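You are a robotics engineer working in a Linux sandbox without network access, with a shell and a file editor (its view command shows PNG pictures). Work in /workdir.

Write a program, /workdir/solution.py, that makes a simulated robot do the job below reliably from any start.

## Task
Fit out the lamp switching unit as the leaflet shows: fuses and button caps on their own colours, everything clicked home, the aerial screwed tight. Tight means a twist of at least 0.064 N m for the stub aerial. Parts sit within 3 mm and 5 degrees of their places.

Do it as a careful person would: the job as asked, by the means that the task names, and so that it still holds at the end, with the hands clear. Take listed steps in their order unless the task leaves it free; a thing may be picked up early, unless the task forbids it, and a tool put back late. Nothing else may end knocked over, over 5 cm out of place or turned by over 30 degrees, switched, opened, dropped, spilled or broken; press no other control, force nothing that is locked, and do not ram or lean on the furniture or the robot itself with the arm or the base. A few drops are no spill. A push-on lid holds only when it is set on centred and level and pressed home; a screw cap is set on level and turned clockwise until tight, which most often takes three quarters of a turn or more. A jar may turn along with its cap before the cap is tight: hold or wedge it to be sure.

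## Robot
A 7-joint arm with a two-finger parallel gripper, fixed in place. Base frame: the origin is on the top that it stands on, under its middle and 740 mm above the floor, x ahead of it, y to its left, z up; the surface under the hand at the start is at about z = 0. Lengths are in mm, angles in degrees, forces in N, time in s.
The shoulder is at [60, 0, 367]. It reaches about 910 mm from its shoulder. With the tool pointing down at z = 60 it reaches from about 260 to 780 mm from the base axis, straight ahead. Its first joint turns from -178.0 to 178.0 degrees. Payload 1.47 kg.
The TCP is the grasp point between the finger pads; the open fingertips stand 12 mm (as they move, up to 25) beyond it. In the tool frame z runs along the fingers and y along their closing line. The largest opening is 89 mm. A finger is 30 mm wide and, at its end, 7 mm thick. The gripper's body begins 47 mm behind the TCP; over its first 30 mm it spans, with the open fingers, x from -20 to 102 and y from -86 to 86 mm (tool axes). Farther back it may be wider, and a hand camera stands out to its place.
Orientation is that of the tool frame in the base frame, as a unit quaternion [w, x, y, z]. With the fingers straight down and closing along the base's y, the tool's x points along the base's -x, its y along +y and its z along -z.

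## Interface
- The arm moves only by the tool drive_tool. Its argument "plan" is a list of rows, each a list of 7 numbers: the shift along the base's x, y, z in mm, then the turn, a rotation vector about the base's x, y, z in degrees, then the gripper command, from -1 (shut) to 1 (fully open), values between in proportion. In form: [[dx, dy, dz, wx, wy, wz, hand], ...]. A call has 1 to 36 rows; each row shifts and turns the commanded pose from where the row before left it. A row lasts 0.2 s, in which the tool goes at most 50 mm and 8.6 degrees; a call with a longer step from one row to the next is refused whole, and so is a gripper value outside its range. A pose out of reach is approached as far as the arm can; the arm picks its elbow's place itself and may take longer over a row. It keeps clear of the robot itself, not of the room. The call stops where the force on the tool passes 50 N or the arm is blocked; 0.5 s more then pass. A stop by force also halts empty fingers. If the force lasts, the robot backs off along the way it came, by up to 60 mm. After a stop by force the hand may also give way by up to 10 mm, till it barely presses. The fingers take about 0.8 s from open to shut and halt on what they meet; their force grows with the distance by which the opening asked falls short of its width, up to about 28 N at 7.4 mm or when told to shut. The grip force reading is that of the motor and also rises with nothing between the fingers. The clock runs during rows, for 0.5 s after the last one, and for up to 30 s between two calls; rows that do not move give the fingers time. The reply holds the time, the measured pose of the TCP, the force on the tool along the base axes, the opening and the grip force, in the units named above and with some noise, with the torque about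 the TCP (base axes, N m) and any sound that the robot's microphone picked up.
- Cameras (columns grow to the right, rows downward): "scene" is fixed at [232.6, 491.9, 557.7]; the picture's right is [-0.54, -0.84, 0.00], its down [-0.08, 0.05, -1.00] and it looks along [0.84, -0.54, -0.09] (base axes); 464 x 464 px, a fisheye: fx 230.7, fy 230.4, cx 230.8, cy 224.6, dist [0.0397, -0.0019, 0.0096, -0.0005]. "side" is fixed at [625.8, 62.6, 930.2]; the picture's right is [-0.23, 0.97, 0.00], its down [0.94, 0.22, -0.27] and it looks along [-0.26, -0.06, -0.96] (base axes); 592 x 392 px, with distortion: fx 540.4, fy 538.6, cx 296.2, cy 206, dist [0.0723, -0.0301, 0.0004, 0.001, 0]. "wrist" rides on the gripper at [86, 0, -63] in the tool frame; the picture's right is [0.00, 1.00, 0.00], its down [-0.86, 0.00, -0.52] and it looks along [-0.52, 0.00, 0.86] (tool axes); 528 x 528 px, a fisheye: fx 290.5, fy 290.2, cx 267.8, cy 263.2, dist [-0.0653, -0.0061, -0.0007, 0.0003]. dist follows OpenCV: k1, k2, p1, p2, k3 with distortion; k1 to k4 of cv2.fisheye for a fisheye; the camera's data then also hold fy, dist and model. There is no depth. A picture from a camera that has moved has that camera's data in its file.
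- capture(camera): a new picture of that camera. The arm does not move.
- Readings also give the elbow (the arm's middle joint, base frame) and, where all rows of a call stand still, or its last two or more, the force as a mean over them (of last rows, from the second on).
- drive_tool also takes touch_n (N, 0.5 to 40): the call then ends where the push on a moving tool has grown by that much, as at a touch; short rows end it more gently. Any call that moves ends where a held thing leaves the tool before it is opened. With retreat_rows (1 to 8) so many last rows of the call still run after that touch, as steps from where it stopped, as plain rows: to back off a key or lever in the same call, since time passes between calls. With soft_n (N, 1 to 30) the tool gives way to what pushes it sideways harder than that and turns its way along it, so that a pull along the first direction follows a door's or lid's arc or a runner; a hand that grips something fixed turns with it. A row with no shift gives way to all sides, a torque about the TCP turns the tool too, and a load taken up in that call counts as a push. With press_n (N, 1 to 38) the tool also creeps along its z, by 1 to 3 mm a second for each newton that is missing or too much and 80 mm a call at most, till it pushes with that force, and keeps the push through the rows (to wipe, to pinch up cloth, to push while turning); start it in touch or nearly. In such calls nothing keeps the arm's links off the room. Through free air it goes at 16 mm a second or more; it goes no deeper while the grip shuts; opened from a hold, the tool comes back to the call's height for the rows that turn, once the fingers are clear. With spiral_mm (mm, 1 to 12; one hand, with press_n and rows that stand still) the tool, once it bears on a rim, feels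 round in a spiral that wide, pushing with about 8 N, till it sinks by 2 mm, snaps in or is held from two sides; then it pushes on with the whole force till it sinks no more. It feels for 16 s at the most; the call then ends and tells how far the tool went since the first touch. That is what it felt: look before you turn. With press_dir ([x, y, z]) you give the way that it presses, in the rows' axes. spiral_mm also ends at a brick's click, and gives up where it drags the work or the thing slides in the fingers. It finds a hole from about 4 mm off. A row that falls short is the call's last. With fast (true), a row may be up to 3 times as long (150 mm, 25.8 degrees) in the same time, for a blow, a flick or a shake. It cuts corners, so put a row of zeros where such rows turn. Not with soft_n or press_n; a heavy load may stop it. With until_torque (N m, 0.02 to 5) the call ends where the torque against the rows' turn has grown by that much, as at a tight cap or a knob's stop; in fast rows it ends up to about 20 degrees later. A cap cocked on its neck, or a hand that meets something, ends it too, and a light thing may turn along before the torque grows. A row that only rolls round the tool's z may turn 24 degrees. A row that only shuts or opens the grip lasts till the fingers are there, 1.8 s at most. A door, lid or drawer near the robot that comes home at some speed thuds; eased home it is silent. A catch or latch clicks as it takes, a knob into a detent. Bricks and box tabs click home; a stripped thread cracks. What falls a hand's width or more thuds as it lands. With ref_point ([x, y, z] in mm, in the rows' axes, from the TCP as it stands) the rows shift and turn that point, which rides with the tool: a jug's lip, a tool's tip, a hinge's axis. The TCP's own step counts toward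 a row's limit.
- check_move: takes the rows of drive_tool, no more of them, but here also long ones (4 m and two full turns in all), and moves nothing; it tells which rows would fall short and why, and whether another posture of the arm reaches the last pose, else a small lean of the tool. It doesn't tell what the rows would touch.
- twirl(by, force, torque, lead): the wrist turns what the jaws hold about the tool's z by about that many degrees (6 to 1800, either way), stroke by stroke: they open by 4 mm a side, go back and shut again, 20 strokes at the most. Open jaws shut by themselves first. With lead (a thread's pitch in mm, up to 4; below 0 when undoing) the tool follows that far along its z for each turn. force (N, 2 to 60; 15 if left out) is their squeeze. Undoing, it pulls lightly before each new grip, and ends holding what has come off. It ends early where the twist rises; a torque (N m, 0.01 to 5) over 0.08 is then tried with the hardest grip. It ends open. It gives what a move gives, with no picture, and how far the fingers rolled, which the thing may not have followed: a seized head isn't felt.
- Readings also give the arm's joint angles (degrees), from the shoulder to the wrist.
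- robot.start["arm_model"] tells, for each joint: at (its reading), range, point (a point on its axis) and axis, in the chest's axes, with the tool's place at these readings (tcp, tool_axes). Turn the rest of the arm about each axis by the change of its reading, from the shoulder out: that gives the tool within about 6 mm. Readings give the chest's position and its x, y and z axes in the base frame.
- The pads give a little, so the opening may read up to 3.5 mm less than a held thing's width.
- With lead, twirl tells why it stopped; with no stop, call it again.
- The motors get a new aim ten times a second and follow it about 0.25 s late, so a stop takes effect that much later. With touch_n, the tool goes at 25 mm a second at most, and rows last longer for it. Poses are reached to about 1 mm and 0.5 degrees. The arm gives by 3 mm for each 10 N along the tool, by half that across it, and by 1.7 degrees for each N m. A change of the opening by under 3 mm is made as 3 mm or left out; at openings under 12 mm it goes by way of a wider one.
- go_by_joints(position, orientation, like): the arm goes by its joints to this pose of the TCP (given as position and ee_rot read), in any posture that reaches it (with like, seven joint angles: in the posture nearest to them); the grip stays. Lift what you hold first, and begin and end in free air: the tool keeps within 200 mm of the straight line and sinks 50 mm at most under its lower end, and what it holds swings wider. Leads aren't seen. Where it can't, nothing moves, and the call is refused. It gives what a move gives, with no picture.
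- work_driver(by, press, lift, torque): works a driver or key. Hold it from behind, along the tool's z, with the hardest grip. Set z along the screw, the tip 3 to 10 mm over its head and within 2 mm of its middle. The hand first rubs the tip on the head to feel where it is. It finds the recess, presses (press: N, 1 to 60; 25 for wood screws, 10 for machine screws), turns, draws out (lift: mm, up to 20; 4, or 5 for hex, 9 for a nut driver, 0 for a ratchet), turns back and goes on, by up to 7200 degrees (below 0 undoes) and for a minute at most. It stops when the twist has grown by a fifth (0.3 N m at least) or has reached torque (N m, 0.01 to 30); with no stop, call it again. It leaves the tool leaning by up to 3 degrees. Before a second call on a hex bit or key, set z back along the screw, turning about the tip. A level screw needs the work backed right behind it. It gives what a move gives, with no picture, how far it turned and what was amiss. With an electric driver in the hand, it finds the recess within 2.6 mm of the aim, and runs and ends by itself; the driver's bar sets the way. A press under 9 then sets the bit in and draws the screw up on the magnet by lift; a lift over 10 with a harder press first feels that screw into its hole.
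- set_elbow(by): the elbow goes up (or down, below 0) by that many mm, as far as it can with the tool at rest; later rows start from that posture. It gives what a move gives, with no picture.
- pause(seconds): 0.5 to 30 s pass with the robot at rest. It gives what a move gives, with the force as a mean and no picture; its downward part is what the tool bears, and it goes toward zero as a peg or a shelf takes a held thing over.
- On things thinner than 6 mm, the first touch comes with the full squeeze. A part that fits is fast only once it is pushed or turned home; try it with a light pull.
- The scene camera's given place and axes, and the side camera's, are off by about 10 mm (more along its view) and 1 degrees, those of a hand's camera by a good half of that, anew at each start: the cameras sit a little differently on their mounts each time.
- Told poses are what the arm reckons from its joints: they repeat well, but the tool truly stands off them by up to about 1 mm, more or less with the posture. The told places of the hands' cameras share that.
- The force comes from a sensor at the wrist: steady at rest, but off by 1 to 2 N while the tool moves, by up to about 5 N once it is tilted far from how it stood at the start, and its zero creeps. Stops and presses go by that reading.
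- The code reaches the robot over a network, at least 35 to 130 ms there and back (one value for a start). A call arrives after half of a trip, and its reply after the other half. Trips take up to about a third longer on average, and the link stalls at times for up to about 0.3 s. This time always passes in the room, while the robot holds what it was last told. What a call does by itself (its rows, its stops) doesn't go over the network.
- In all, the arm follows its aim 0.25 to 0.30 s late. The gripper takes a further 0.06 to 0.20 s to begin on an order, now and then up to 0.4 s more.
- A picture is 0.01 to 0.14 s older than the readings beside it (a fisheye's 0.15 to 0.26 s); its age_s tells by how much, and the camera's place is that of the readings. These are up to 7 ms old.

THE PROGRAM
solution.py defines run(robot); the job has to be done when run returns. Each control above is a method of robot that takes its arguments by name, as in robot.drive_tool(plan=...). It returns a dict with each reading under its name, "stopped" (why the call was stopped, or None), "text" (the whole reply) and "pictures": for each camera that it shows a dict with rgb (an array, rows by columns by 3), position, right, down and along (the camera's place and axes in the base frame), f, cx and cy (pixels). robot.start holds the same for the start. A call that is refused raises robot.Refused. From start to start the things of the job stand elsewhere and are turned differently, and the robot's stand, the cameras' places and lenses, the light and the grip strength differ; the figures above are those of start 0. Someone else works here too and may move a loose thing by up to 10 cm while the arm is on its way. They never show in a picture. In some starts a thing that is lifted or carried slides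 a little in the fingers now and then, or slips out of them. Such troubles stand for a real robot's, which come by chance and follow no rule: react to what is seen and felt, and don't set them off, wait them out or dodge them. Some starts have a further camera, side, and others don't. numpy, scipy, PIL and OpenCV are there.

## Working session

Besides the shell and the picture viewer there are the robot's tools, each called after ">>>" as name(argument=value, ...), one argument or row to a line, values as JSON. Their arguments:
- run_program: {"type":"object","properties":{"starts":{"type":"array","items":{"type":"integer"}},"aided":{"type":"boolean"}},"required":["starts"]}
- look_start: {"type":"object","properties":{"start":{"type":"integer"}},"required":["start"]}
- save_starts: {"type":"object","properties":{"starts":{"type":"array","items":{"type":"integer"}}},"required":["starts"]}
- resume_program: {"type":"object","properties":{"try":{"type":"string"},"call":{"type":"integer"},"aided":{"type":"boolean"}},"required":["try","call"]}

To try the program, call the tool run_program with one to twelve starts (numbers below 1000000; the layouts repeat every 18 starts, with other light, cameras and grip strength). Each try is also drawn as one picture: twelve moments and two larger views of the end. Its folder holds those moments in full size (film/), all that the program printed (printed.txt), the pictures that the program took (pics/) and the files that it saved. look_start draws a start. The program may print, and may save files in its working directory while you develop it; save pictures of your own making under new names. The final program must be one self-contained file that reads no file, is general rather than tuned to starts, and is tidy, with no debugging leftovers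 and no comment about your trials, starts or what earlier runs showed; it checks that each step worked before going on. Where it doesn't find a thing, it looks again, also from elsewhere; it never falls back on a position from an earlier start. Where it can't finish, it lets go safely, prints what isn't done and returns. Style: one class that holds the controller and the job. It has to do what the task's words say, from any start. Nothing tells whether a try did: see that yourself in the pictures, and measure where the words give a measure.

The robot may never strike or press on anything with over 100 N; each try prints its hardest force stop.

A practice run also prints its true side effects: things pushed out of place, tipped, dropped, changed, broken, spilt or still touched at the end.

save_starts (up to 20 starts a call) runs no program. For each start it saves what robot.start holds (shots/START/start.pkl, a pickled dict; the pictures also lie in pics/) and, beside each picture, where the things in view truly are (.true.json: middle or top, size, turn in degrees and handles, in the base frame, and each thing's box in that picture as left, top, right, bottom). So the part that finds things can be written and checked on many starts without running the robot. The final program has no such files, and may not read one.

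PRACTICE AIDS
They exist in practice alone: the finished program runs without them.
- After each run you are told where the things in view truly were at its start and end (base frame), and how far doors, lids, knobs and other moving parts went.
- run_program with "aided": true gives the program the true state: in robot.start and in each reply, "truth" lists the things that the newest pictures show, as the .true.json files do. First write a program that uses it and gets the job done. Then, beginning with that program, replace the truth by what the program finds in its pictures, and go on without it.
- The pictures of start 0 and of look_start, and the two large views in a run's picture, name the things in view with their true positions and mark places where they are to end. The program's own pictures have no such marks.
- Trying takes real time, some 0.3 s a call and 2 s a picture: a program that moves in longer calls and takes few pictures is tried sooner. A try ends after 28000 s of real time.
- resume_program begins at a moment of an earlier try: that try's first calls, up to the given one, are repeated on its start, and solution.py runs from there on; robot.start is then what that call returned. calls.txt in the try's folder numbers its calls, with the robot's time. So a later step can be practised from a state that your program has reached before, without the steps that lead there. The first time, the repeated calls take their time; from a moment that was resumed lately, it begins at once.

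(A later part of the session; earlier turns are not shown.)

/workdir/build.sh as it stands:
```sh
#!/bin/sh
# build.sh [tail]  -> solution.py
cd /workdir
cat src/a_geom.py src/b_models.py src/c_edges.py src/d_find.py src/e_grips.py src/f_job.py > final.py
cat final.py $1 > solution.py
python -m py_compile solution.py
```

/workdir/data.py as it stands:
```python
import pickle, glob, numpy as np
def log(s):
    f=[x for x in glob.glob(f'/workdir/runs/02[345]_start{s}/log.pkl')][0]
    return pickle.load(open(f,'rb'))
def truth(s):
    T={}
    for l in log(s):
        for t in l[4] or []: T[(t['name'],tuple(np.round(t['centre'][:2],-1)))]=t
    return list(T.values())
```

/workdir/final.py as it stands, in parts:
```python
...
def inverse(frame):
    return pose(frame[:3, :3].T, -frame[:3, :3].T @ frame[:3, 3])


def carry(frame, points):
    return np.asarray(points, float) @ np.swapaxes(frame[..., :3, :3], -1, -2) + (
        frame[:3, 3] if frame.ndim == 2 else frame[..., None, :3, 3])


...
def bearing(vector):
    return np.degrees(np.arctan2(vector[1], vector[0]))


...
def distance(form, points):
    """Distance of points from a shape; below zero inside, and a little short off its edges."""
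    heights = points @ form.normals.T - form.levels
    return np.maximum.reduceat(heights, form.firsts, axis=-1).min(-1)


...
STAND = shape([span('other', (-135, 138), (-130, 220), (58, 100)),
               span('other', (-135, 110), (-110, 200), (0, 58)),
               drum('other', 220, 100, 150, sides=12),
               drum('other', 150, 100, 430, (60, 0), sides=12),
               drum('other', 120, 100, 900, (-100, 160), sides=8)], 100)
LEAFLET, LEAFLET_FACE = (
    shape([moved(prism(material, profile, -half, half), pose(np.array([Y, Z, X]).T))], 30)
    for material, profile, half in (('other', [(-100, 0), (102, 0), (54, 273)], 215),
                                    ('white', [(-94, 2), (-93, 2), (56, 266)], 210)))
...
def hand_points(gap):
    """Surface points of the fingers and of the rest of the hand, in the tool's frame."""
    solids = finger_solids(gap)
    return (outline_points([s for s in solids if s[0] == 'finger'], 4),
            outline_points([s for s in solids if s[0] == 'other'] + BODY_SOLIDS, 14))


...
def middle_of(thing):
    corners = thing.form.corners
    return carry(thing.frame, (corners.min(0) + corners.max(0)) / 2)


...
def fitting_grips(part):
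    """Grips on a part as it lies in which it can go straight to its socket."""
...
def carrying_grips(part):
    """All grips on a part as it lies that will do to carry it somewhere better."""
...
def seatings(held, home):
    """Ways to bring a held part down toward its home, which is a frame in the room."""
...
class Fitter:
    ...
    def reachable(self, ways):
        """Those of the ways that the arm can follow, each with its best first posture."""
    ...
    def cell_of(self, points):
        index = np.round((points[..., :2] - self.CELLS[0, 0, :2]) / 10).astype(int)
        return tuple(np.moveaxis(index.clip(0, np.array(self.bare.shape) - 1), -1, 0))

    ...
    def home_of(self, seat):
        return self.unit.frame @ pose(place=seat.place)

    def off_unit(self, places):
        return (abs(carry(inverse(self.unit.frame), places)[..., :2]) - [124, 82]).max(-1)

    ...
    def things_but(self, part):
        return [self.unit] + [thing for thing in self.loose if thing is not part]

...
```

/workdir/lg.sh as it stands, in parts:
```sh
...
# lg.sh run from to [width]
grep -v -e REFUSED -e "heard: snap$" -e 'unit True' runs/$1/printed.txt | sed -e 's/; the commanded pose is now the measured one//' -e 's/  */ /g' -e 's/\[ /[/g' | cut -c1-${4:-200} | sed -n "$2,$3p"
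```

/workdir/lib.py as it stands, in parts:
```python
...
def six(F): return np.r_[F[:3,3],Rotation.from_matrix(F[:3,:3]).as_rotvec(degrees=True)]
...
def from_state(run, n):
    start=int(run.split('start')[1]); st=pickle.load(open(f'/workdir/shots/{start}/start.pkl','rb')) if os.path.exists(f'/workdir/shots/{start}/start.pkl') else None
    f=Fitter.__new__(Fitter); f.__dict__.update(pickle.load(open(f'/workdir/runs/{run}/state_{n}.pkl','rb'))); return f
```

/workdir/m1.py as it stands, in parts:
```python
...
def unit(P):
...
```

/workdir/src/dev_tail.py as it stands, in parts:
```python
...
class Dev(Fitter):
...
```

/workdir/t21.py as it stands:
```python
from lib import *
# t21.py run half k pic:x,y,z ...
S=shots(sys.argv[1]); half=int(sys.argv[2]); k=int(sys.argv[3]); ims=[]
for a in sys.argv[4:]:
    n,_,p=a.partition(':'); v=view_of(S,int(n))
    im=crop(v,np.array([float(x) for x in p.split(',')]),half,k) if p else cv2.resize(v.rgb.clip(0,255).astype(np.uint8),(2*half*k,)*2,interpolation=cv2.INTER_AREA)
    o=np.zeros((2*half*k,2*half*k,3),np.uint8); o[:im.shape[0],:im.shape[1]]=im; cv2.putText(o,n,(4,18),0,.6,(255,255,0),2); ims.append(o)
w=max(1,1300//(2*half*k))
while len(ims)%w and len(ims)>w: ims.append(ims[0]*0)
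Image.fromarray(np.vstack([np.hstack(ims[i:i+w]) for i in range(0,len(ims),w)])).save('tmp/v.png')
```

```bash
cd /workdir; for s in 4 5 6 9 14 17 43 39 38 48; do echo "== $s: $(grep -E ' push ' runs/035_start$s/printed.txt | sed -e 's/.* \([-0-9.]*:[-0-9.]*\) side/\1/' -e 's/  */ /g' -e 's/\[ /[/g' -e 's/ F /F/' | head -14 | tr '\n' ';')"; done | cut -c1-520; ls runs/035_start43/state_4* runs/035_start43/state_11*
cat > tmp/x.py <<'E'

RESUME='/workdir/runs/035_start43/state_1164.pkl'
STOP_AFTER=lambda s,seat: True
ONLY=[2]
_n=Dev.nudge
def _nudge(s,shift,*a,**k):
    r=_n(s,shift,*a,**k); ax=s.unit.frame[:3,:3]
    print('  cmd',np.round(shift@ax,2).tolist(),'at',carry(inverse(s.unit.frame),s.tool[:3,3]),'F',(s.force-s.zero)@ax,'tilt',np.degrees(s.tool[:3,2]@ax)[:2],r); return r
Dev.nudge=_nudge
E
cat src/dev_tail.py tmp/x.py > tmp/tail.py; ./build.sh tmp/tail.py
```

```text
== 4: 12.4:15.2 [0.4 -0.3]F[1.3 -3.2];12.9:14.2 [1.6 -0.5]F[0.7 -2.6];6.6:0.1 [-1.1 0. ]F[0.1 0. ];12.6:18.6 [1.4 -0.3]F[-0.6 -3.3];12.0:25.4 [0.2 2.2]F[-1.8 -3.8];9.0:14.3 [0. -0.1]F[-0. -3.];7.9:15.3 [-0.1 -0.6]F[0.4 -4.1];8.5:14.4 [-0. 2.]F[-1.8 -0.9];11.8:15.2 [-0. 1.4]F[-0.7 -0.9];10.4:13.5 [-0.6 1.3]F[-0.6 -1.1];10.6:15.7 [-0.8 1.8]F[-2. -1.3];1.4:13.7 [0.1 -0.4]F[-1. -3.1];7.8:2.0 [-0.8 -0.5]F[-1.5 -1.3];
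== 5: 12.4:13.2 [0.1 -0.7]F[-1.8 -1.1];13.7:13.2 [1. -0.9]F[-1.8 -0.7];11.8:14.2 [-0. -0.8]F[-2.7 -2. ];8.9:14.6 [0.1 -0.1]F[-4.4 -0.2];8.2:15.6 [0.3 -0.2]F[-3.4 -1.1];8.8:14.8 [0.7 -0.1]F[-3.8 -1.5];10.0:13.8 [0.4 -1.2]F[-2.5 -3.1];1.6:11.4 [0.6 -0.6]F[-3.3 -2. ];1.4:10.6 [0.1 -0.4]F[-1.6 -2.6];2.6:20.7 [0.7 -1. ]F[-3.7 -4.5];1.6:10.6 [1.3 -0.2]F[-2. -2.2];0.5:9.2 [-0.3 -0.1]F[-3.3 -0.6];0.8:9.1 [0.4 -0.5]F[-2.5 -1.5];2.5:10.4 [-0.3 -0.5]F[-2.2 -3.1];
== 6: 12.6:14.0 [0.9 -0.8]F[3.8 -1.5];12.4:14.3 [0.1 -0.6]F[3.6 -1.3];11.7:14.7 [0.3 -0.8]F[3.8 -0.9];15.3:2.4 [-7.4 -0.5]F[-6.4 -0.2];8.9:13.7 [-0.5 -1.8]F[3.9 -2.5];8.9:14.6 [-0. -2.5]F[4.5 -1.6];9.7:14.2 [-0.3 0. ]F[4. -0.2];10.1:12.2 [0.1 -0.8]F[1.5 -1.6];8.8:24.2 [-0.5 0.4]F[6.3 -1.5];10.1:14.8 [-0.4 0.2]F[3.5 -0.3];10.6:14.1 [0.5 0.6]F[3.3 -0.1];12.0:22.8 [-3.8 -0.4]F[3.2 -0.6];7.4:24.5 [0.2 0.8]F[5.9 -1. ];6.0:7.5 [-1.1 1. ]F[1.4 0.5];
== 9: 13.1:13.5 [-0.5 -1.1]F[-2.5 -0.9];12.9:13.4 [-0.4 -0.6]F[-1.9 -1.2];12.8:13.6 [-0. -0.7]F[-3.4 -1.2];8.9:13.7 [-0.3 -0.7]F[-4.2 -1.7];9.3:13.3 [-0.9 -0.6]F[-4.7 -1.6];9.9:14.7 [-0.4 0. ]F[-5.8 -1.1];10.1:14.2 [0.1 0.4]F[-2.2 -0.9];10.0:15.3 [1.1 0.8]F[-3.2 0.5];11.9:15.0 [0.2 -0.8]F[-2.4 -1.9];
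== 14: 14.5:13.9 [0.2 -0.9]F[3.2 -1.3];14.7:14.7 [0.8 -1.2]F[3. -0.9];12.8:13.9 [0.8 -0.5]F[2.7 0.1];8.5:13.3 [-0.1 0.2]F[4.3 -0.3];10.3:13.3 [0.6 -0.2]F[4.1 -1.5];8.3:14.4 [0. -0.7]F[3.8 -0.2];10.2:14.3 [0.2 -1.3]F[3.1 -0.9];11.1:14.0 [-0.1 -0. ]F[2.1 -0.3];10.6:15.6 [-0.4 0.6]F[3.1 -0.5];1.3:18.4 [0.1 -0.1]F[2.5 -1.5];6.7:8.9 [-0.8 -0.4]F[0.9 -0. ];
== 17: 13.4:19.0 [-1.4 -4.1]F[0. -0.6];13.9:13.1 [-0.3 -1.4]F[0.1 -1. ];14.2:18.2 [0.5 -2.3]F[0.7 2.4];13.1:25.7 [0.1 -2.5]F[-0.6 4.6];6.6:9.1 [0.1 0.2]F[0.5 2.1];7.9:18.2 [-0.1 -0.7]F[1.1 1.9];11.2:19.3 [1.6 -0.9]F[1.7 4.9];13.8:25.2 [-1.6 -4. ]F[-0.3 4.8];10.4:13.6 [1.1 1.9]F[1.2 4. ];5.6:15.0 [0.9 0. ]F[0.8 5. ];9.6:14.4 [0.7 0.5]F[1. 5.2];10.2:14.1 [-0.1 1.5]F[0.2 3.6];3.2:10.4 [-0.3 -0.3]F[-0. 0.9];3.5:10.7 [0.2 -0.8]F[0.5 2.1];
== 43: 10.1:18.3 [-1.1 -5. ]F[-1.4 -1.1];8.1:10.8 [1.8 -5.9]F[-0.9 0.3];21.4:0.9 [1.7 -1.1]F[-0.6 -0. ];7.9:0.4 [-0.1 0.4]F[-0.3 -0.1];7.1:9.7 [-0.3 -0.4]F[-0.7 1.5];2.0:10.4 [0.5 -0.1]F[0.4 2. ];12.1:7.7 [-0.1 -0.1]F[0.6 0.6];13.8:24.1 [-0.6 -4.4]F[-1.2 3.4];13.3:25.3 [-0.4 -4.2]F[-1.1 4.5];
== 39: 14.1:15.5 [0.3 -0.9]F[-3.2 -1.4];13.1:13.3 [-0.2 -0.7]F[-2.7 -0.4];
== 38: 12.2:13.5 [-0.7 -0.2]F[0.3 -3.1];13.2:14.9 [0.1 -0.6]F[0.5 -3.3];11.2:19.0 [0.3 0.8]F[0.3 -4.2];12.5:24.9 [0.4 2.3]F[0.2 -3.5];8.9:13.3 [-0.2 -0.3]F[-0.8 -3.3];8.9:13.8 [0.6 0.2]F[-1.9 -3.6];
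== 48: 12.7:16.0 [-0. -1.1]F[-3. -1.3];12.1:15.0 [0.3 -0.6]F[-2.1 -2. ];13.4:14.9 [0.1 -0.8]F[-2.8 -0.1];9.7:14.6 [-0.6 -0.4]F[-4. 0.3];8.8:14.9 [1.2 0.3]F[-2.1 -0.1];9.7:14.7 [0.3 0.3]F[-4.1 0.9];2.5:10.8 [0.2 -0.3]F[-2.9 -2.8];1.7:9.9 [-0.2 -0.4]F[-1.1 -1.9];9.3:15.2 [0.1 -1.2]F[-2.6 -0.4];10.3:14.3 [-0. -1.6]F[-2.2 -1.4];4.1:10.4 [-0.2 -0.4]F[-2.8 -1.4];3.6:10.5 [0.6 -0.4]F[-2.5 -2.4];11.2:14.4 [-0.4 -1.3]F[-3.8 -0.6];1.5:18.9 [-0.1 -0.1]F[-6.3 -0.6];
runs/035_start43/state_1100.pkl
runs/035_start43/state_1105.pkl
runs/035_start43/state_1130.pkl
runs/035_start43/state_115.pkl
runs/035_start43/state_1164.pkl
runs/035_start43/state_1199.pkl
runs/035_start43/state_402.pkl
runs/035_start43/state_419.pkl
runs/035_start43/state_428.pkl
runs/035_start43/state_446.pkl
runs/035_start43/state_488.pkl
runs/035_start43/state_49.pkl
```

```bash
cd /workdir; F() { sed -e 's/; the commanded pose is now the measured one//' -e 's/  */ /g' -e 's/\[ /[/g' | cut -c1-${1:-190}; }; grep -E "pick.*redrad|put down redrad" runs/035_start9/printed.txt | F | head -8; echo; grep -B3 -A4 -i -E "stopped.*(50 N|force)" runs/035_start6/printed.txt | F 220| head -30; echo;  grep -B2 -A2 -i -E "stopped.*(50 N|force)" runs/035_start43/printed.txt | F 220 | head -12; grep -h -o "stopped.*" runs/035_start*/printed.txt | sed 's/row [0-9]*//; s/[0-9.]* N/N/g' | cut -c1-100 | sort | uniq -c
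```

```text
#763 t1128/1459 pick pic89 redrad[575.7 -550.5 6. ] up[0. 0. 1.] m0.50 s1.00 CARRY tot-0.3 [563. -549. 28.] h-7 t12 gap36 q [-50. 67. -0. 53. 11. 51. -49.]
#783 t1171/1513 put down redrad[270. -340. 6.] up[0. -0. 1.] m1.00 s0.00
#789 t1180/1528 pick pic92 redrad[270.3 -339.4 6. ] up[0. 0. 1.] m0.42 s0.85 CARRY tot-1.0 [270. -339. 28.] h-30 t0 gap52 q [-61. 17. 2. 144. -2. 20. -27.]
#808 t1219/1578 put down redrad[400. -350. 6.] up[-0. 0. 1.] m1.00 s0.00
#814 t1226/1586 pick pic95 redrad[399.7 -349.1 6. ] up[0. 0. 1.] m0.42 s0.91 CARRY tot-1.3 [400. -349. 28.] h-30 t0 gap52 q [-44. 28. -1. 125. 0. 27. -16.]
#833 t1264/1622 put down redrad[340. -280. 6.] up[0. 0. 1.] m1.00 s0.00
#839 t1272/1630 pick pic98 redrad[340. -279.3 6. ] up[0. 0. 1.] m0.41 s0.82 CARRY tot-1.1 [340. -279. 28.] h-30 t0 gap52 q [-43. 16. -2. 144. 2. 20. -17.]
#858 t1311/1679 put down redrad[330. -380. 6.] up[0. -0. 1.] m1.00 s0.00

 pic50 stock: oracap[501.6 -216.2 6.5] up[0. -0. 1.] m0.60 s0.86 | blucap[388.1 -228.1 6.5] up[0. 0. 1.] m0.54 s0.34 | blurel[269.4 -189.1 10.5] up[-0. 1. 0.] m0.20 s0.81
#350 t553/702 FOUND blucap[388.1 -228.1 6.5] up[0. 0. 1.] m0.54 s0.34 [('blue button cap', [389.0, -227.0, 10.0], -178.0, 84)]
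#353 t559/709 pick pic51 blucap[386.8 -225.7 6.5] up[-0. 0. 1.] m0.59 s0.46 direct tot1.2 [387. -226. 29.] h-19 t0 gap32 q [-34. 17. -1. 143. 1. 20. -16.]
 #363 drive_tool stopped in row 1: the force on the tool passed its limit at 50 N (the readings are from after the stop)
blue cap: the fingers did not close on it
 pic52 unit True sup0.90 agree0.59 [-1. -0. 0.6] 0.05
#367 t579/730 follow unit True [367. -434.6 136.2]
 pic53 stock: blurel[323.7 -114.2 10.5] up[0. 1. -0.] m0.50 s0.63 | blurel[269.4 -187.9 10.5] up[-0. 1. 0.] m0.51 s0.64 | blucap[389.7 -226.1 6.5] up[-0. -0. 1.] m0.64 s0.31 | oracap[501.8 -215.2 6.5] up[-0. -0. 1.] m0.5

 pic149 unit True sup0.81 agree0.50 [0.6 1.7 -1.1] 0.15
#619 t1020/1232 gauge pic149 yellow fuse rise 3.0 fast False ['0.28*0.58', '0.28*0.59', '0.21*0.57', '0.31*0.58', '0.23*0.55', '0.08*0.33'] [('yellow fuse', [472.0, -321.0, 23.0], -135.0, 17)]
 #644 drive_tool stopped in row 3: the force on the tool passed its limit at 50 N (the readings are from after the stop)
 push 1.0:0.0 3.4:-0.7 4.2:0.1 4.5:2.0 5.0:3.5 5.0:4.0 5.2:5.7 5.6:6.8 6.1:8.0 6.2:8.4 6.5:8.7 7.0:9.1 7.2:9.5 7.7:10.4 7.8:13.1 7.8:14.9 7.8:14.8 8.6:15.2 8.8:17.0 9.9:14.7 21.4:0.9 side [1.7 -1.1] F [-0.6 -0. ]
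 pic150 unit True sup0.77 agree0.49 [-0.8 -0.9 0.6] -0.14
      2 stopped in : the force on the tool passed its limit at N (the readings are from after the stop); the
      9 stopped in : the held thing left the tool; the commanded pose is now the measured one
      5 stopped: the held thing left the tool; the commanded pose is now the measured one
     12 stopped: the twist at the wrist rose to the torque asked for
```

```bash
cd /workdir; F() { sed -e 's/; the commanded pose is now the measured one//' -e 's/  */ /g' -e 's/\[ /[/g' | cut -c1-${1:-190}; }; awk '/gauge.*orange cap/{f=1} f' runs/035_start5/printed.txt | grep -v -e "unit True" -e "follow unit" -e "stock" -e search -e "heard: snap$" -e "^ *push" -e "drive_tool stopped.*touch" | F 185 | head -75
```

```text
#563 t853/1038 gauge pic79 orange cap rise -0.2 fast True ['0.76*0.88', '0.79*0.89', '0.74*0.89', '0.22*0.69'] [('orange button cap', [190.0, -425.0, 21.0], 144.0, 0)]
#568 t860/1044 FOUND blurel[185.9 7.1 10.5] up[-0. 1. -0.] m0.50 s0.56 [('relay', [186.0, 6.0, 11.0], -116.0, 90)]
#571 t865/1049 pick pic81 blurel[185.7 5.8 10.5] up[-0. 1. -0.] m0.51 s0.71 CARRY tot2.4 [198. -0. 29.] h-27 t-24 gap40 q [-5. -6. -5. 172. 11. 37. 8.]
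 gap 28.0 hold-planned [0. -0.1 0. ] [0.2 0. 0.1]
#591 t904/1093 put down blurel[80. -450. 10.5] up[0. 1. 0.] m1.00 s0.00
#594 t907/1097 FOUND blurel[78.1 -449.8 10.5] up[-0. 1. 0.] m0.50 s0.87 [('relay', [79.0, -451.0, 11.0], 150.0, 90)]
#599 t914/1106 pick pic84 blurel[79.8 -448.9 10.5] up[-0. 1. 0.] m0.45 s0.87 direct tot3.5 [91. -430. 29.] h-120 t53 gap40 q [-48. 46. -2. 150. 60. -58. 18.]
 gap 28.0 hold-planned [0. -0. 0.] [-0.4 0. 0.4]
 inhand sup0.39 shift [0.3 -1.2] True mid [267.2 -310.2 41.1] moved [-0. -0. -1.] [('relay', [268.0, -310.0, 39.0], 90.0, 1)]
#617 t943/1135 insert blue relay [249. -309. 57.] h180 t-37 lean [0. 0.6] short 0 q [-70. 21. -2. 147. 93. 35. 20.]
 in: tool-mouth [0.3 -1. -6.9] unit z 0.1 fast True
#646 t978/1187 gauge pic87 blue relay rise -0.2 fast True ['0.89*0.52', '0.78*0.52', '0.65*0.48', '0.28*0.33', '0.27*0.30'] [('relay', [267.0, -309.0, 26.0], 90.0, 1)]
#650 t984/1193 FOUND blurel[16.5 -351.1 10.5] up[0. 1. -0.] m0.50 s0.94 [('relay', [17.0, -352.0, 11.0], -87.0, 90)]
#655 t992/1202 pick pic89 blurel[15.4 -351. 10.5] up[0. 1. 0.] m0.44 s0.84 direct tot4.3 [-7. -352. 29.] h3 t53 gap40 q [-150. 38. 23. 121. 27. 64. -151.]
 gap 28.0 hold-planned [0. -0.2 -0. ] [-0.2 -0. 0.2]
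 inhand sup0.34 shift [0.5 -0.3] True mid [267.4 -366.9 42. ] moved [-0. -0. -0.3] [('relay', [278.0, -367.0, 40.0], 90.0, 21)]
#673 t1023/1238 insert blue relay [249. -367. 57.] h180 t-37 lean [0. 0.6] short 0 q [-74. 26. 0. 138. 84. 35. 28.]
blue relay: it does not go into its socket
 inhand sup0.37 shift [0.8 0.3] True mid [267.6 -366. 41.6] moved [0. -0. 0.3] [('relay', [278.0, -366.0, 40.0], 90.0, 21)]
#789 t1167/1440 insert blue relay [249. -367. 57.] h180 t-37 lean [0. 0.6] short 0 q [-73. 26. -1. 138. 83. 36. 28.]
blue relay: it does not go into its socket
 inhand sup0.21 shift [0. 0.] True mid [268.2 -365.5 41.6] moved [0. -0. 0.] [('relay', [278.0, -366.0, 40.0], 90.0, 22)]
#909 t1316/1669 insert blue relay [249. -367. 56.] h180 t-37 lean [0. 0.6] short 0 q [-74. 25. 0. 138. 84. 35. 28.]
blue relay: it does not go into its socket
#1041 t1487/1908 put down blurel[80. -420. 17.5] up[-0. 0. 1.] m1.00 s0.00
#1045 t1492/1914 FOUND blurel[80.7 -400.2 17.5] up[-0. -0. 1.] m0.33 s0.98 [('relay', [81.0, -402.0, 18.0], -180.0, 0)]
#1048 t1496/1919 pick pic101 blurel[80.5 -401.1 17.5] up[-0. -0. 1.] m0.34 s0.88 direct tot1.2 [80. -401. 47.] h-89 t-0 gap40 q [-85. 14. -2. 144. 2. 22. 1.]
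 gap 28.0 hold-planned [-0. -0.2 0. ] [-0.2 0. -0.1]
 inhand sup0.43 shift [0.8 -0.1] True mid [267.1 -366.8 41.3] moved [0.1 -0. 0. ] [('relay', [268.0, -367.0, 41.0], -90.0, 0)]
#1065 t1521/1942 insert blue relay [267. -367. 63.] h0 t0 lean [-0. 0.] short 0 q [-61. 23. 0. 139. 0. 19. -61.]
 in: tool-mouth [-0. -0.7 -7.8] unit z -0.1 fast True
#1096 t1559/2010 gauge pic104 blue relay rise None fast False ['0.63*0.14', '0.62*0.14', '0.62*0.14', '0.63*0.13', '0.69*0.14'] [('relay', [267.0, -367.0, 26.0], -90.0, 0)]
blue relay: it is not in its socket
#1101 t1566/2019 FOUND blurel[275.1 -214.7 10.5] up[0. 1. 0.] m0.53 s0.60 [('relay', [276.0, -215.0, 11.0], 9.0, 90)]
#1104 t1570/2025 pick pic107 blurel[275.9 -215.1 10.5] up[0. 1. 0.] m0.39 s0.72 CARRY tot-0.6 [278. -229. 29.] h-81 t-24 gap40 q [-54. 17. 1. 139. 14. 47. 15.]
 gap 28.0 hold-planned [-0. -0. -0.] [-0. 0. 0.5]
#1124 t1612/2066 put down blurel[10. -400. 17.5] up[-0. -0. 1.] m1.00 s0.00
#1129 t1620/2072 FOUND blurel[9.5 -397.4 17.5] up[-0. 0. 1.] m0.31 s0.71 [('relay', [10.0, -399.0, 18.0], -120.0, 0)]
#1132 t1625/2076 pick pic110 blurel[9.6 -396.9 17.5] up[-0. 0. 1.] m0.24 s0.97 direct tot1.3 [10. -397. 47.] h-119 t-0 gap33 q [-95. 14. -2. 144. 1. 23. 24.]
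 gap 20.8 hold-planned [0. 0.1 0. ] [0.2 -0. 0.8]
blue relay: the hand was held up on its way
blue relay: the hand was held up on its way
blue relay: the hand was held up on its way
#1170 t1683/2152 put down blurel[80. -350. 17.5] up[-0. 0. 1.] m1.00 s0.00
#1173 t1687/2155 FOUND blurel[79.7 -350.9 17.5] up[0. 0. 1.] m0.37 s0.80 [('relay', [80.0, -352.0, 18.0], -90.0, 0)]
#1176 t1691/2161 pick pic119 blurel[79.7 -351.3 17.5] up[-0. -0. 1.] m0.31 s0.83 direct tot1.2 [80. -351. 47.] h-90 t0 gap33 q [-84. 7. -2. 153. 0. 19. 2.]
 gap 21.2 hold-planned [-0. -0. 0.] [-1. -0. -0.3]
blue relay: the hand was held up on its way
blue relay: the hand was held up on its way
blue relay: the hand was held up on its way
#1213 t1746/2243 put down blurel[30. -470. 17.5] up[0. -0. 1.] m1.00 s0.00
#1216 t1750/2248 FOUND blurel[30.2 -470.1 17.5] up[0. -0. 1.] m0.34 s0.94 [('relay', [30.0, -471.0, 18.0], -90.0, 0)]
#1219 t1753/2253 pick pic128 blurel[30.6 -469.9 17.5] up[0. -0. 1.] m0.33 s0.78 direct tot0.8 [31. -470. 47.] h-90 t-0 gap33 q [-90. 23. -3. 128. 2. 29. -6.]
 gap 20.8 hold-planned [-0. -0. 0.] [-0.7 -0. -0. ]
#1238 t1788/2298 put down blurel[10. -330. 17.5] up[0. -0. 1.] m1.00 s0.00
#1241 t1791/2302 FOUND blurel[10. -330.2 17.5] up[-0. 0. 1.] m0.38 s0.85 [('relay', [10.0, -331.0, 18.0], -90.0, 0)]
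#1244 t1795/2308 pick pic131 blurel[10. -330. 17.5] up[-0. 0. 1.] m0.31 s0.87 direct tot1.2 [10. -330. 47.] h-90 t-0 gap33 q [-94. 5. -4. 157. 1. 18. -10.]
 gap 20.8 hold-planned [0. 0.2 0. ] [0.1 -0. -0.6]
 inhand sup0.54 shift [-0.1 0.2] True mid [267.1 -424.6 41.2] moved [0. 0.2 0. ] [('relay', [267.0, -426.0, 41.0], -90.0, 0)]
#1260 t1820/2340 insert blue relay [267. -425. 63.] h-90 t-0 lean [-0. -0.] short 0 q [-62. 29. -2. 127. 2. 24. 25.]
 in: tool-mouth [-0.5 0.2 -7.9] unit z -0.1 fast True
#1292 t1859/2415 gauge pic134 blue relay rise -0.8 fast True ['1.00*0.43', '1.00*0.43', '1.00*0.43', '1.00*0.42', '1.00*0.42'] [('relay', [267.0, -425.0, 26.0], -90.0, 0)]
blue relay: it is not to be found
blue relay: it is not to be found
blue relay: it is not to be found
blue relay: it is not to be found
 #1525 POSTURE [-14.2 0. -16.1 131.1 77.1 -16.3 -24.6] [-59.1 0.6 0. 124.6 54.8 2.4 15.9] [-27.8 0.5 -31.2 124.7 55.1 2.6 15.5]
#1556 t2286/2879 FOUND blurel[266. -365.4 27.2] up[0.1 0.1 1. ] m0.19 s0.85 propped [('relay', [267.0, -367.0, 26.0], -90.0, 0)]
blue relay: it is not where it was
blue relay: it is not to be found
blue relay: it is not to be found
blue relay: it is not to be found
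#1767 t2644/3264 FOUND blurel[267.3 -366.9 25.3] up[-0. 0. 1.] m0.13 s0.96 propped [('relay', [267.0, -367.0, 26.0], -90.0, 0)]
#1770 t2652/3271 pick pic268 blurel[266.9 -366.9 25.4] up[-0. -0. 1.] m0.18 s0.89 direct tot2.5 [267. -368. 55.] h-90 t-2 gap33 q [-61. 16. -0. 138. 4. 27. 24.]
 #1781 drive_tool heard: pop
```

```bash
cd /workdir; cat > t37.py <<'E'
from lib import *
def why(f,way,things):
    out={}
    for gap in way.gaps:
        for nm,points,margin in zip(('fing','body'),hand_points(round(gap)),(0.6,5)):
            P=carry(np.array(way.path),points).reshape(-1,3); cell=f.cell_of(P); h=P[:,2]
            c=dict(stand=distance(STAND,P).min()-3,wall=(f.to_wall[cell]-50*(h>130)).min()-3,clutter=np.maximum(f.to_clutter[cell],h-115).min()-3,leaf=distance(LEAFLET,carry(inverse(f.leaflet.frame),P)).min()-3)
            if nm=='body': c['table']=h.min()-6
            for t in things: c[getattr(t,'kind','unit')+str(middle_of(t)[:2].round())]=distance(t.form,carry(inverse(t.frame),P[P[:,2]<85])).min()-margin if (P[:,2]<85).any() else 9
            for k,v in c.items():
                if v<0: out[nm+':'+k]=round(min(out.get(nm+':'+k,0),v),1)
    if not out and not f.reachable([way]): out['reach']=1
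    return out
def ang(T): return f'{T[:3,3].round()} h{bearing(np.cross(T[:3,1],-Z)):.0f} t{np.degrees(np.arctan2(T[2,0],-T[2,2])):.0f}'
def maps(f,name='tmp/v.png'):
    im=np.zeros(f.bare.shape+(3,),np.uint8); im[f.seen]=60; im[f.bench]=(40,40,120); im[f.bare]=(80,110,160); im[f.to_clutter<0]=(255,0,0); im[f.to_wall<0]=(200,200,0)
    im[distance(LEAFLET,carry(inverse(f.leaflet.frame),f.CELLS+3*Z))<0]=255; im[f.off_unit(f.CELLS)<0]=(0,200,0)
    for p in f.loose: im[f.cell_of(middle_of(p))]=(255,0,255)
    Image.fromarray(cv2.resize(im[::-1,::-1],None,fx=4,fy=4,interpolation=0)).save(name)
if __name__=='__main__':
    from collections import Counter
    f=from_state(sys.argv[1],int(sys.argv[2])); seat=f.seats[int(sys.argv[3])]; maps(f)
    print([(p.colour,p.kind,middle_of(p).round().tolist(),round(p.match,2),round(getattr(p,'support',0),2)) for p in f.loose]); print('leaflet',six(f.leaflet.frame))
    part=max([p for p in f.loose if (p.kind,p.colour)==(seat.kind,seat.colour)],key=lambda p:p.match); things=f.things_but(part)
    for w in fitting_grips(part)[:20:2]:
        print('fit',ang(w.path[-1]),why(f,w,things),'| seat',[why(f,s,things) for s in seatings(w.held,f.home_of(seat))[:2]])
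    C=Counter(tuple(sorted(why(f,w,things))) for w in carrying_grips(part)[::3]); print(*C.most_common(12),sep='\n')
E
ls runs/035_start9/state_7* runs/035_start9/state_8* | tr '\n' ' '; python t37.py 035_start9 783 9
```

```text
runs/035_start9/state_713.pkl runs/035_start9/state_755.pkl runs/035_start9/state_774.pkl runs/035_start9/state_783.pkl runs/035_start9/state_80.pkl runs/035_start9/state_800.pkl runs/035_start9/state_808.pkl runs/035_start9/state_825.pkl runs/035_start9/state_833.pkl runs/035_start9/state_850.pkl runs/035_start9/state_858.pkl runs/035_start9/state_875.pkl runs/035_start9/state_884.pkl runs/035_start9/state_89.pkl [('rack', 'rack', [733.0, -407.0, 7.0], np.float64(0.46), np.float64(0.54)), ('brass', 'aerial', [784.0, -352.0, 6.0], np.float64(0.57), np.float64(0.83)), ('white', 'cap', [558.0, -355.0, 18.0], np.float64(0.31), np.float64(0.08)), ('red', 'radio', [270.0, -340.0, 6.0], 1.0, 0)]
leaflet [ 785.9  -104.39   -2.     -0.      0.    -47.27]
fit [ 270. -340.   27.] h150 t-0 {} | seat [{'fing:cap[ 558. -355.]': np.float64(-2.7)}, {'fing:cap[ 558. -355.]': np.float64(-2.7)}]
fit [ 270. -340.   29.] h150 t-0 {} | seat [{'fing:cap[ 558. -355.]': np.float64(-2.7)}, {'fing:cap[ 558. -355.]': np.float64(-2.7)}]
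fit [ 265. -337.   28.] h150 t-15 {} | seat [{'fing:cap[ 558. -355.]': np.float64(-2.2)}, {'fing:cap[ 558. -355.]': np.float64(-2.2)}]
fit [ 265. -337.   28.] h150 t-15 {} | seat [{'fing:cap[ 558. -355.]': np.float64(-2.2)}, {'fing:cap[ 558. -355.]': np.float64(-2.2)}]
fit [ 275. -343.   28.] h150 t15 {} | seat [{'fing:cap[ 558. -355.]': np.float64(-3.7)}, {'fing:cap[ 558. -355.]': np.float64(-2.6)}]
fit [ 275. -343.   28.] h150 t15 {} | seat [{'fing:cap[ 558. -355.]': np.float64(-3.7)}, {'fing:cap[ 558. -355.]': np.float64(-2.6)}]
fit [ 260. -334.   29.] h150 t-30 {} | seat [{'fing:cap[ 558. -355.]': np.float64(-0.8)}, {}]
fit [ 260. -334.   29.] h150 t-30 {} | seat [{'fing:cap[ 558. -355.]': np.float64(-0.8)}, {}]
fit [ 280. -346.   29.] h150 t30 {} | seat [{'fing:cap[ 558. -355.]': np.float64(-3.6)}, {'fing:cap[ 558. -355.]': np.float64(-2.6)}]
fit [ 280. -346.   29.] h150 t30 {} | seat [{'fing:cap[ 558. -355.]': np.float64(-3.6)}, {'fing:cap[ 558. -355.]': np.float64(-2.6)}]
((), 463)
```

View /workdir/tmp/v.png

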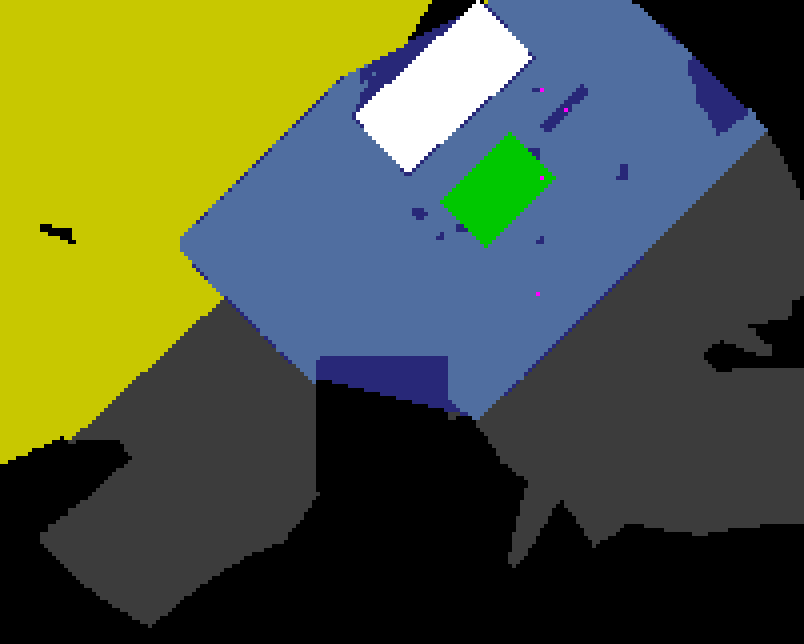

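```bash
cd /workdir; F() { sed -e 's/; the commanded pose is now the measured one//' -e 's/  */ /g' -e 's/\[ /[/g' | cut -c1-${1:-190}; }; G() { grep -v -e "unit True" -e "follow unit" -e "stock" -e search -e "heard: snap$" -e REFUSED; }; echo 4; G < runs/035_start4/printed.txt | grep -B2 -A1 -E "taken|no clear" | F 150 | head -16; echo 6; G < runs/035_start6/printed.txt | grep -B8 "blue cap: it is not in" | F 220; echo 17;  G < runs/035_start17/printed.txt | grep -B5 -E "^(red|purple) fuse: it is not in|unit is not where" | F 250
```

```text
4
#478 t690/940 pick pic52 blurel[388.3 -173.6 10.5] up[0. 1. 0.] m0.36 s0.69 CARRY tot2.6 [377. -165. 32.] h144 t-24 gap40 q [-59. 13. 24. 150. -142. 7
 gap 27.9 hold-planned [0. -0.1 0. ] [-0.4 -0. 0.4]
blue relay: the place to put it down is taken
blue relay: the place to put it down is taken
blue relay: the place to put it down is taken
blue relay: the place to put it down is taken
blue relay: the place to put it down is taken
blue relay: the place to put it down is taken
#557 t828/1134 put down blurel[310. 280. 10.5] up[0. 1. -0.] m1.00 s0.00
--
#569 t843/1151 pick pic67 blurel[311.5 280.9 10.5] up[-0. 1. 0.] m0.56 s0.67 direct tot4.8 [311. 257. 29.] h90 t53 gap40 q [-6. 46. 1. 150. -83. -52. 
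 gap 27.9 hold-planned [-0. 0.1 -0. ] [-0.4 -0. -0.3]
blue relay: the arm has no clear way to it
 inhand sup0.61 shift [0.4 -0.9] True mid [314.4 -321. 41.5] moved [-0. 0. -0.7] [('relay', [314.0, -321.0, 40.0], -136.0, 0)]
--
#668 t998/1341 pick pic76 blurel[311.1 281.2 10.5] up[-0. 1. 0.] m0.56 s0.69 direct tot3.5 [310. 259. 29.] h88 t53 gap40 q [-6. 46. 1. 152. -80. -53. 
6
#450 t718/876 FOUND blucap[390. -224.9 6.5] up[-0. 0. 1.] m0.54 s0.51 [('blue button cap', [391.0, -224.0, 10.0], 122.0, 90)]
#453 t723/884 pick pic66 blucap[389.7 -225.2 6.5] up[-0. 0. 1.] m0.58 s0.47 direct tot1.2 [390. -225. 29.] h26 t0 gap32 q [-34. 16. -0. 144. -1. 19. -62.]
 gap 19.5 hold-planned [0. -0.1 0. ] [-0. -0. 0.]
 inhand sup0.38 shift [0.2 1.5] True mid [455.6 -459.2 34.7] moved [-1. 0.9 -0. ] [('blue button cap', [457.0, -462.0, 38.0], 46.0, 90)]
#467 t744/911 insert blue cap [457. -460. 49.] h-44 t0 lean [-0. 0.] short 0 q [-48. 48. -1. 92. 1. 39. -6.]
 push 1.1:-0.1 1.6:0.9 1.8:3.2 2.0:4.5 2.0:5.9 2.2:7.0 2.2:8.5 3.6:4.2 6.5:0.9 8.6:0.4 9.1:2.4 9.2:3.9 9.3:6.5 9.4:7.7 9.3:9.2 9.4:10.6 10.2:9.5 15.3:2.4 side [-7.4 -0.5] F [-6.4 -0.2]
 in: tool-mouth [-8.4 0.2 -12.6] unit z -0.4 fast False
#500 t784/979 gauge pic69 blue cap rise None fast False ['0.14*0.60', '0.07*0.44', '0.13*0.34', '0.11*0.29'] [('blue button cap', [465.0, -468.0, 18.0], 46.0, 90)]
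blue cap: it is not in its socket
17
 inhand sup0.64 shift [0.3 0.1] True mid [432.4 -385.9 35.1] moved [-0. 0. 0.1] [('purple fuse', [432.0, -386.0, 34.0], -125.0, 0)]
#79 t136/193 insert purple fuse [452. -400. 51.] h-34 t-28 lean [0. 0.5] short 0 q [-43. 63. -1. 64. -4. 81. -8.]
 push 1.0:0.0 3.2:0.0 3.9:1.4 4.4:1.9 5.3:3.2 5.5:3.6 6.1:4.9 6.2:5.5 6.6:7.1 7.2:7.6 7.6:8.8 7.7:9.0 8.1:10.1 8.5:11.3 9.2:10.9 9.5:13.2 9.8:14.1 9.8:13.8 10.3:15.4 10.8:16.9 10.9:16.8 10.8:16.9 11.2:17.9 11.2:17.8 11.7:17.9 12.9:17.9 13.4:19.0 side
 in: tool-mouth [-0.4 -4.5 -9.4] unit z 1.0 fast False
#121 t187/261 gauge pic18 purple fuse rise None fast False ['0.11*0.44', '0.12*0.39', '0.19*0.30', '0.17*0.30', '0.10*0.21', '0.19*0.07'] [('purple fuse', [437.0, -390.0, 22.0], -125.0, 37)]
purple fuse: it is not in its socket
--
#721 t1146/1360 insert red fuse [485. -353. 49.] h-35 t-31 lean [0. 0.5] short 0 q [-37. 66. -2. 59. -0. 87. -4.]
 push 1.6:0.2 2.8:1.4 2.8:2.4 2.9:3.8 6.6:1.0 6.6:3.1 6.5:4.6 6.5:6.1 6.5:7.8 6.6:9.1 side [0.1 0.2] F [0.5 2.1]
 push 1.4:0.2 2.2:0.1 3.6:2.7 3.8:3.0 4.5:4.2 4.8:4.9 4.9:7.0 5.2:8.0 6.1:8.9 6.2:10.0 6.5:12.0 6.7:13.2 6.7:13.0 7.1:15.2 7.5:16.6 7.6:16.3 7.6:16.8 7.9:18.2 side [-0.1 -0.7] F [1.1 1.9]
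 in: tool-mouth [0.2 2. -5. ] unit z 0.9 fast False
#771 t1207/1459 gauge pic91 red fuse rise None fast False ['0.05*0.49', '0.05*0.64', '0.05*0.64', '0.20*0.66', '0.15*0.63', '0.13*0.64'] [('red fuse', [464.0, -336.0, 23.0], -129.0, 22)]
red fuse: it is not in its socket
--
#1179 t1795/2250 gauge pic132 blue relay rise 0.1 fast True ['0.74*0.42', '0.74*0.42', '0.47*0.38', '0.36*0.38', '0.29*0.35'] [('relay', [399.0, -364.0, 26.0], 55.0, 2)]
#1185 t1804/2257 FOUND blurel[420.4 31.5 10.5] up[-0. 1. 0.] m0.50 s0.73 [('relay', [421.0, 30.0, 11.0], 160.0, 90)]
#1189 t1811/2267 pick pic134 blurel[421.2 31.4 10.5] up[-0. 1. 0.] m0.55 s0.74 direct tot3.3 [428. 53. 29.] h-109 t53 gap40 q [53. 45. -25. 109. -16. 72. 149.]
 gap 28.1 hold-planned [-0. 0.1 0. ] [-0.1 0. -0.1]
 pic136 unit False sup0.47 agree0.32 [0. -0. -0.] 0.00
blue relay: the unit is not where it was
```

```bash
cd /workdir; n=$(grep -n "taken" runs/035_start4/printed.txt | head -1 | cut -d: -f1); sed -n "$n,\$p" runs/035_start4/printed.txt | grep -o "pic[0-9]* unit" | head -7 | tr '\n' ' '; python t21.py 035_start5 50 4 104:267,-367,30 134:267,-425,30 87:267,-309,30; cp tmp/v.png tmp/v1.png
```

```text
pic54 unit pic56 unit pic58 unit pic60 unit pic62 unit pic64 unit pic68 unit 
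```

View /workdir/tmp/v1.png

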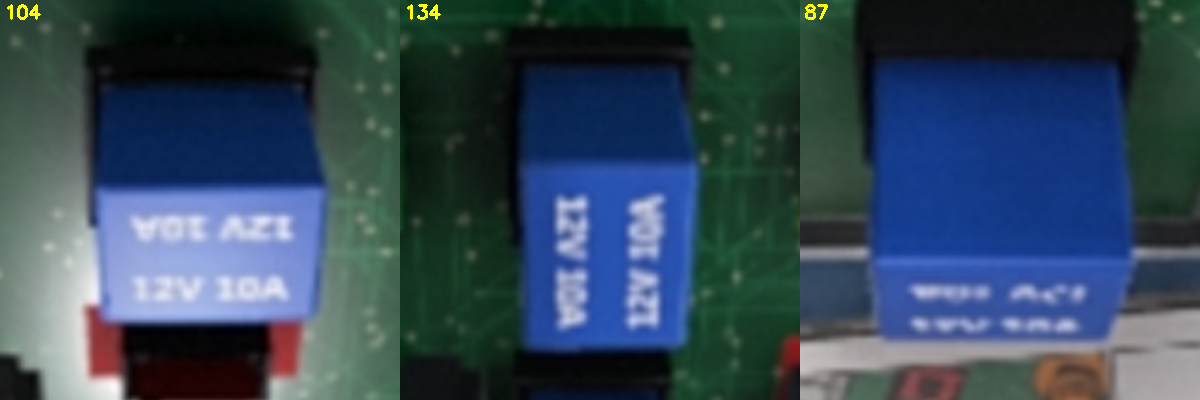

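```bash
cd /workdir; python t21.py 035_start4 105 2 53 55 57 59 61 63; grep REFUSED runs/035_start{4,6,14,17}/printed.txt | sed -e 's/  */ /g' | cut -c1-300
```

```text
runs/035_start4/printed.txt: #431 REFUSED go_by_joints it found no way there; nothing moved [ -53.2 19.7 1.9 95.6 -100. -19.7 -5.6] [-49.1 27. 0. 96.1 -67.1 12.5 -2.2] [ 552.1 -538.1 347.9]
runs/035_start6/printed.txt: #66 REFUSED go_by_joints it found no way there; nothing moved [-29.4 41.4 -2.3 101.3 -58.1 68.1 150.7] [-41.2 47. -0. 90.2 -40.6 52.2 -59.1] [ 448.3 -468. 98.3]
runs/035_start6/printed.txt: #165 REFUSED go_by_joints it found no way there; nothing moved [ -0.8 37.4 -30.6 111.7 -29.6 58.9 146.7] [-41.6 38.2 -0. 105.9 -44.7 47. -53.3] [ 406.5 -428.6 98.3]
runs/035_start6/printed.txt: #250 REFUSED go_by_joints it found no way there; nothing moved [-33.6 36.2 -0.8 103.2 -63.1 85.5 151.3] [-41.9 30.5 -0. 119.3 -49.4 43.2 -47.2] [ 364.4 -388.6 98.3]
runs/035_start6/printed.txt: #858 REFUSED go_by_joints it found no way there; nothing moved [-61.2 23.5 -3.3 114.7 -95.8 -21.5 15.8] [-63.3 24. -0.8 116.1 -57. 5.5 22.2] [ 374. -548. 224.3]
runs/035_start14/printed.txt: #156 REFUSED go_by_joints it found no way there; nothing moved [ 80.3 39.5 -3.2 116.5 -83.3 64.2 149.7] [ 46.7 19.2 0. 137.9 -54.6 39. -38.1] [386.2 232.2 98.3]
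runs/035_start17/printed.txt: #1201 REFUSED go_by_joints it found no way there; nothing moved [ 53.1 41.6 -26.9 116.6 -18.6 66.9 148.3] [ 33.3 23.1 -13.5 126.9 -11.9 86.6 -3.5] [312.1 23.3 169.3]
runs/035_start17/printed.txt: #1374 REFUSED go_by_joints it found no way there; nothing moved [ -63.8 48.7 26.7 102.5 5.6 79.9 -151. ] [-47.6 53.8 13.3 83.4 -6.3 120.5 0.6] [ 323.7 -207.7 176.2]
```

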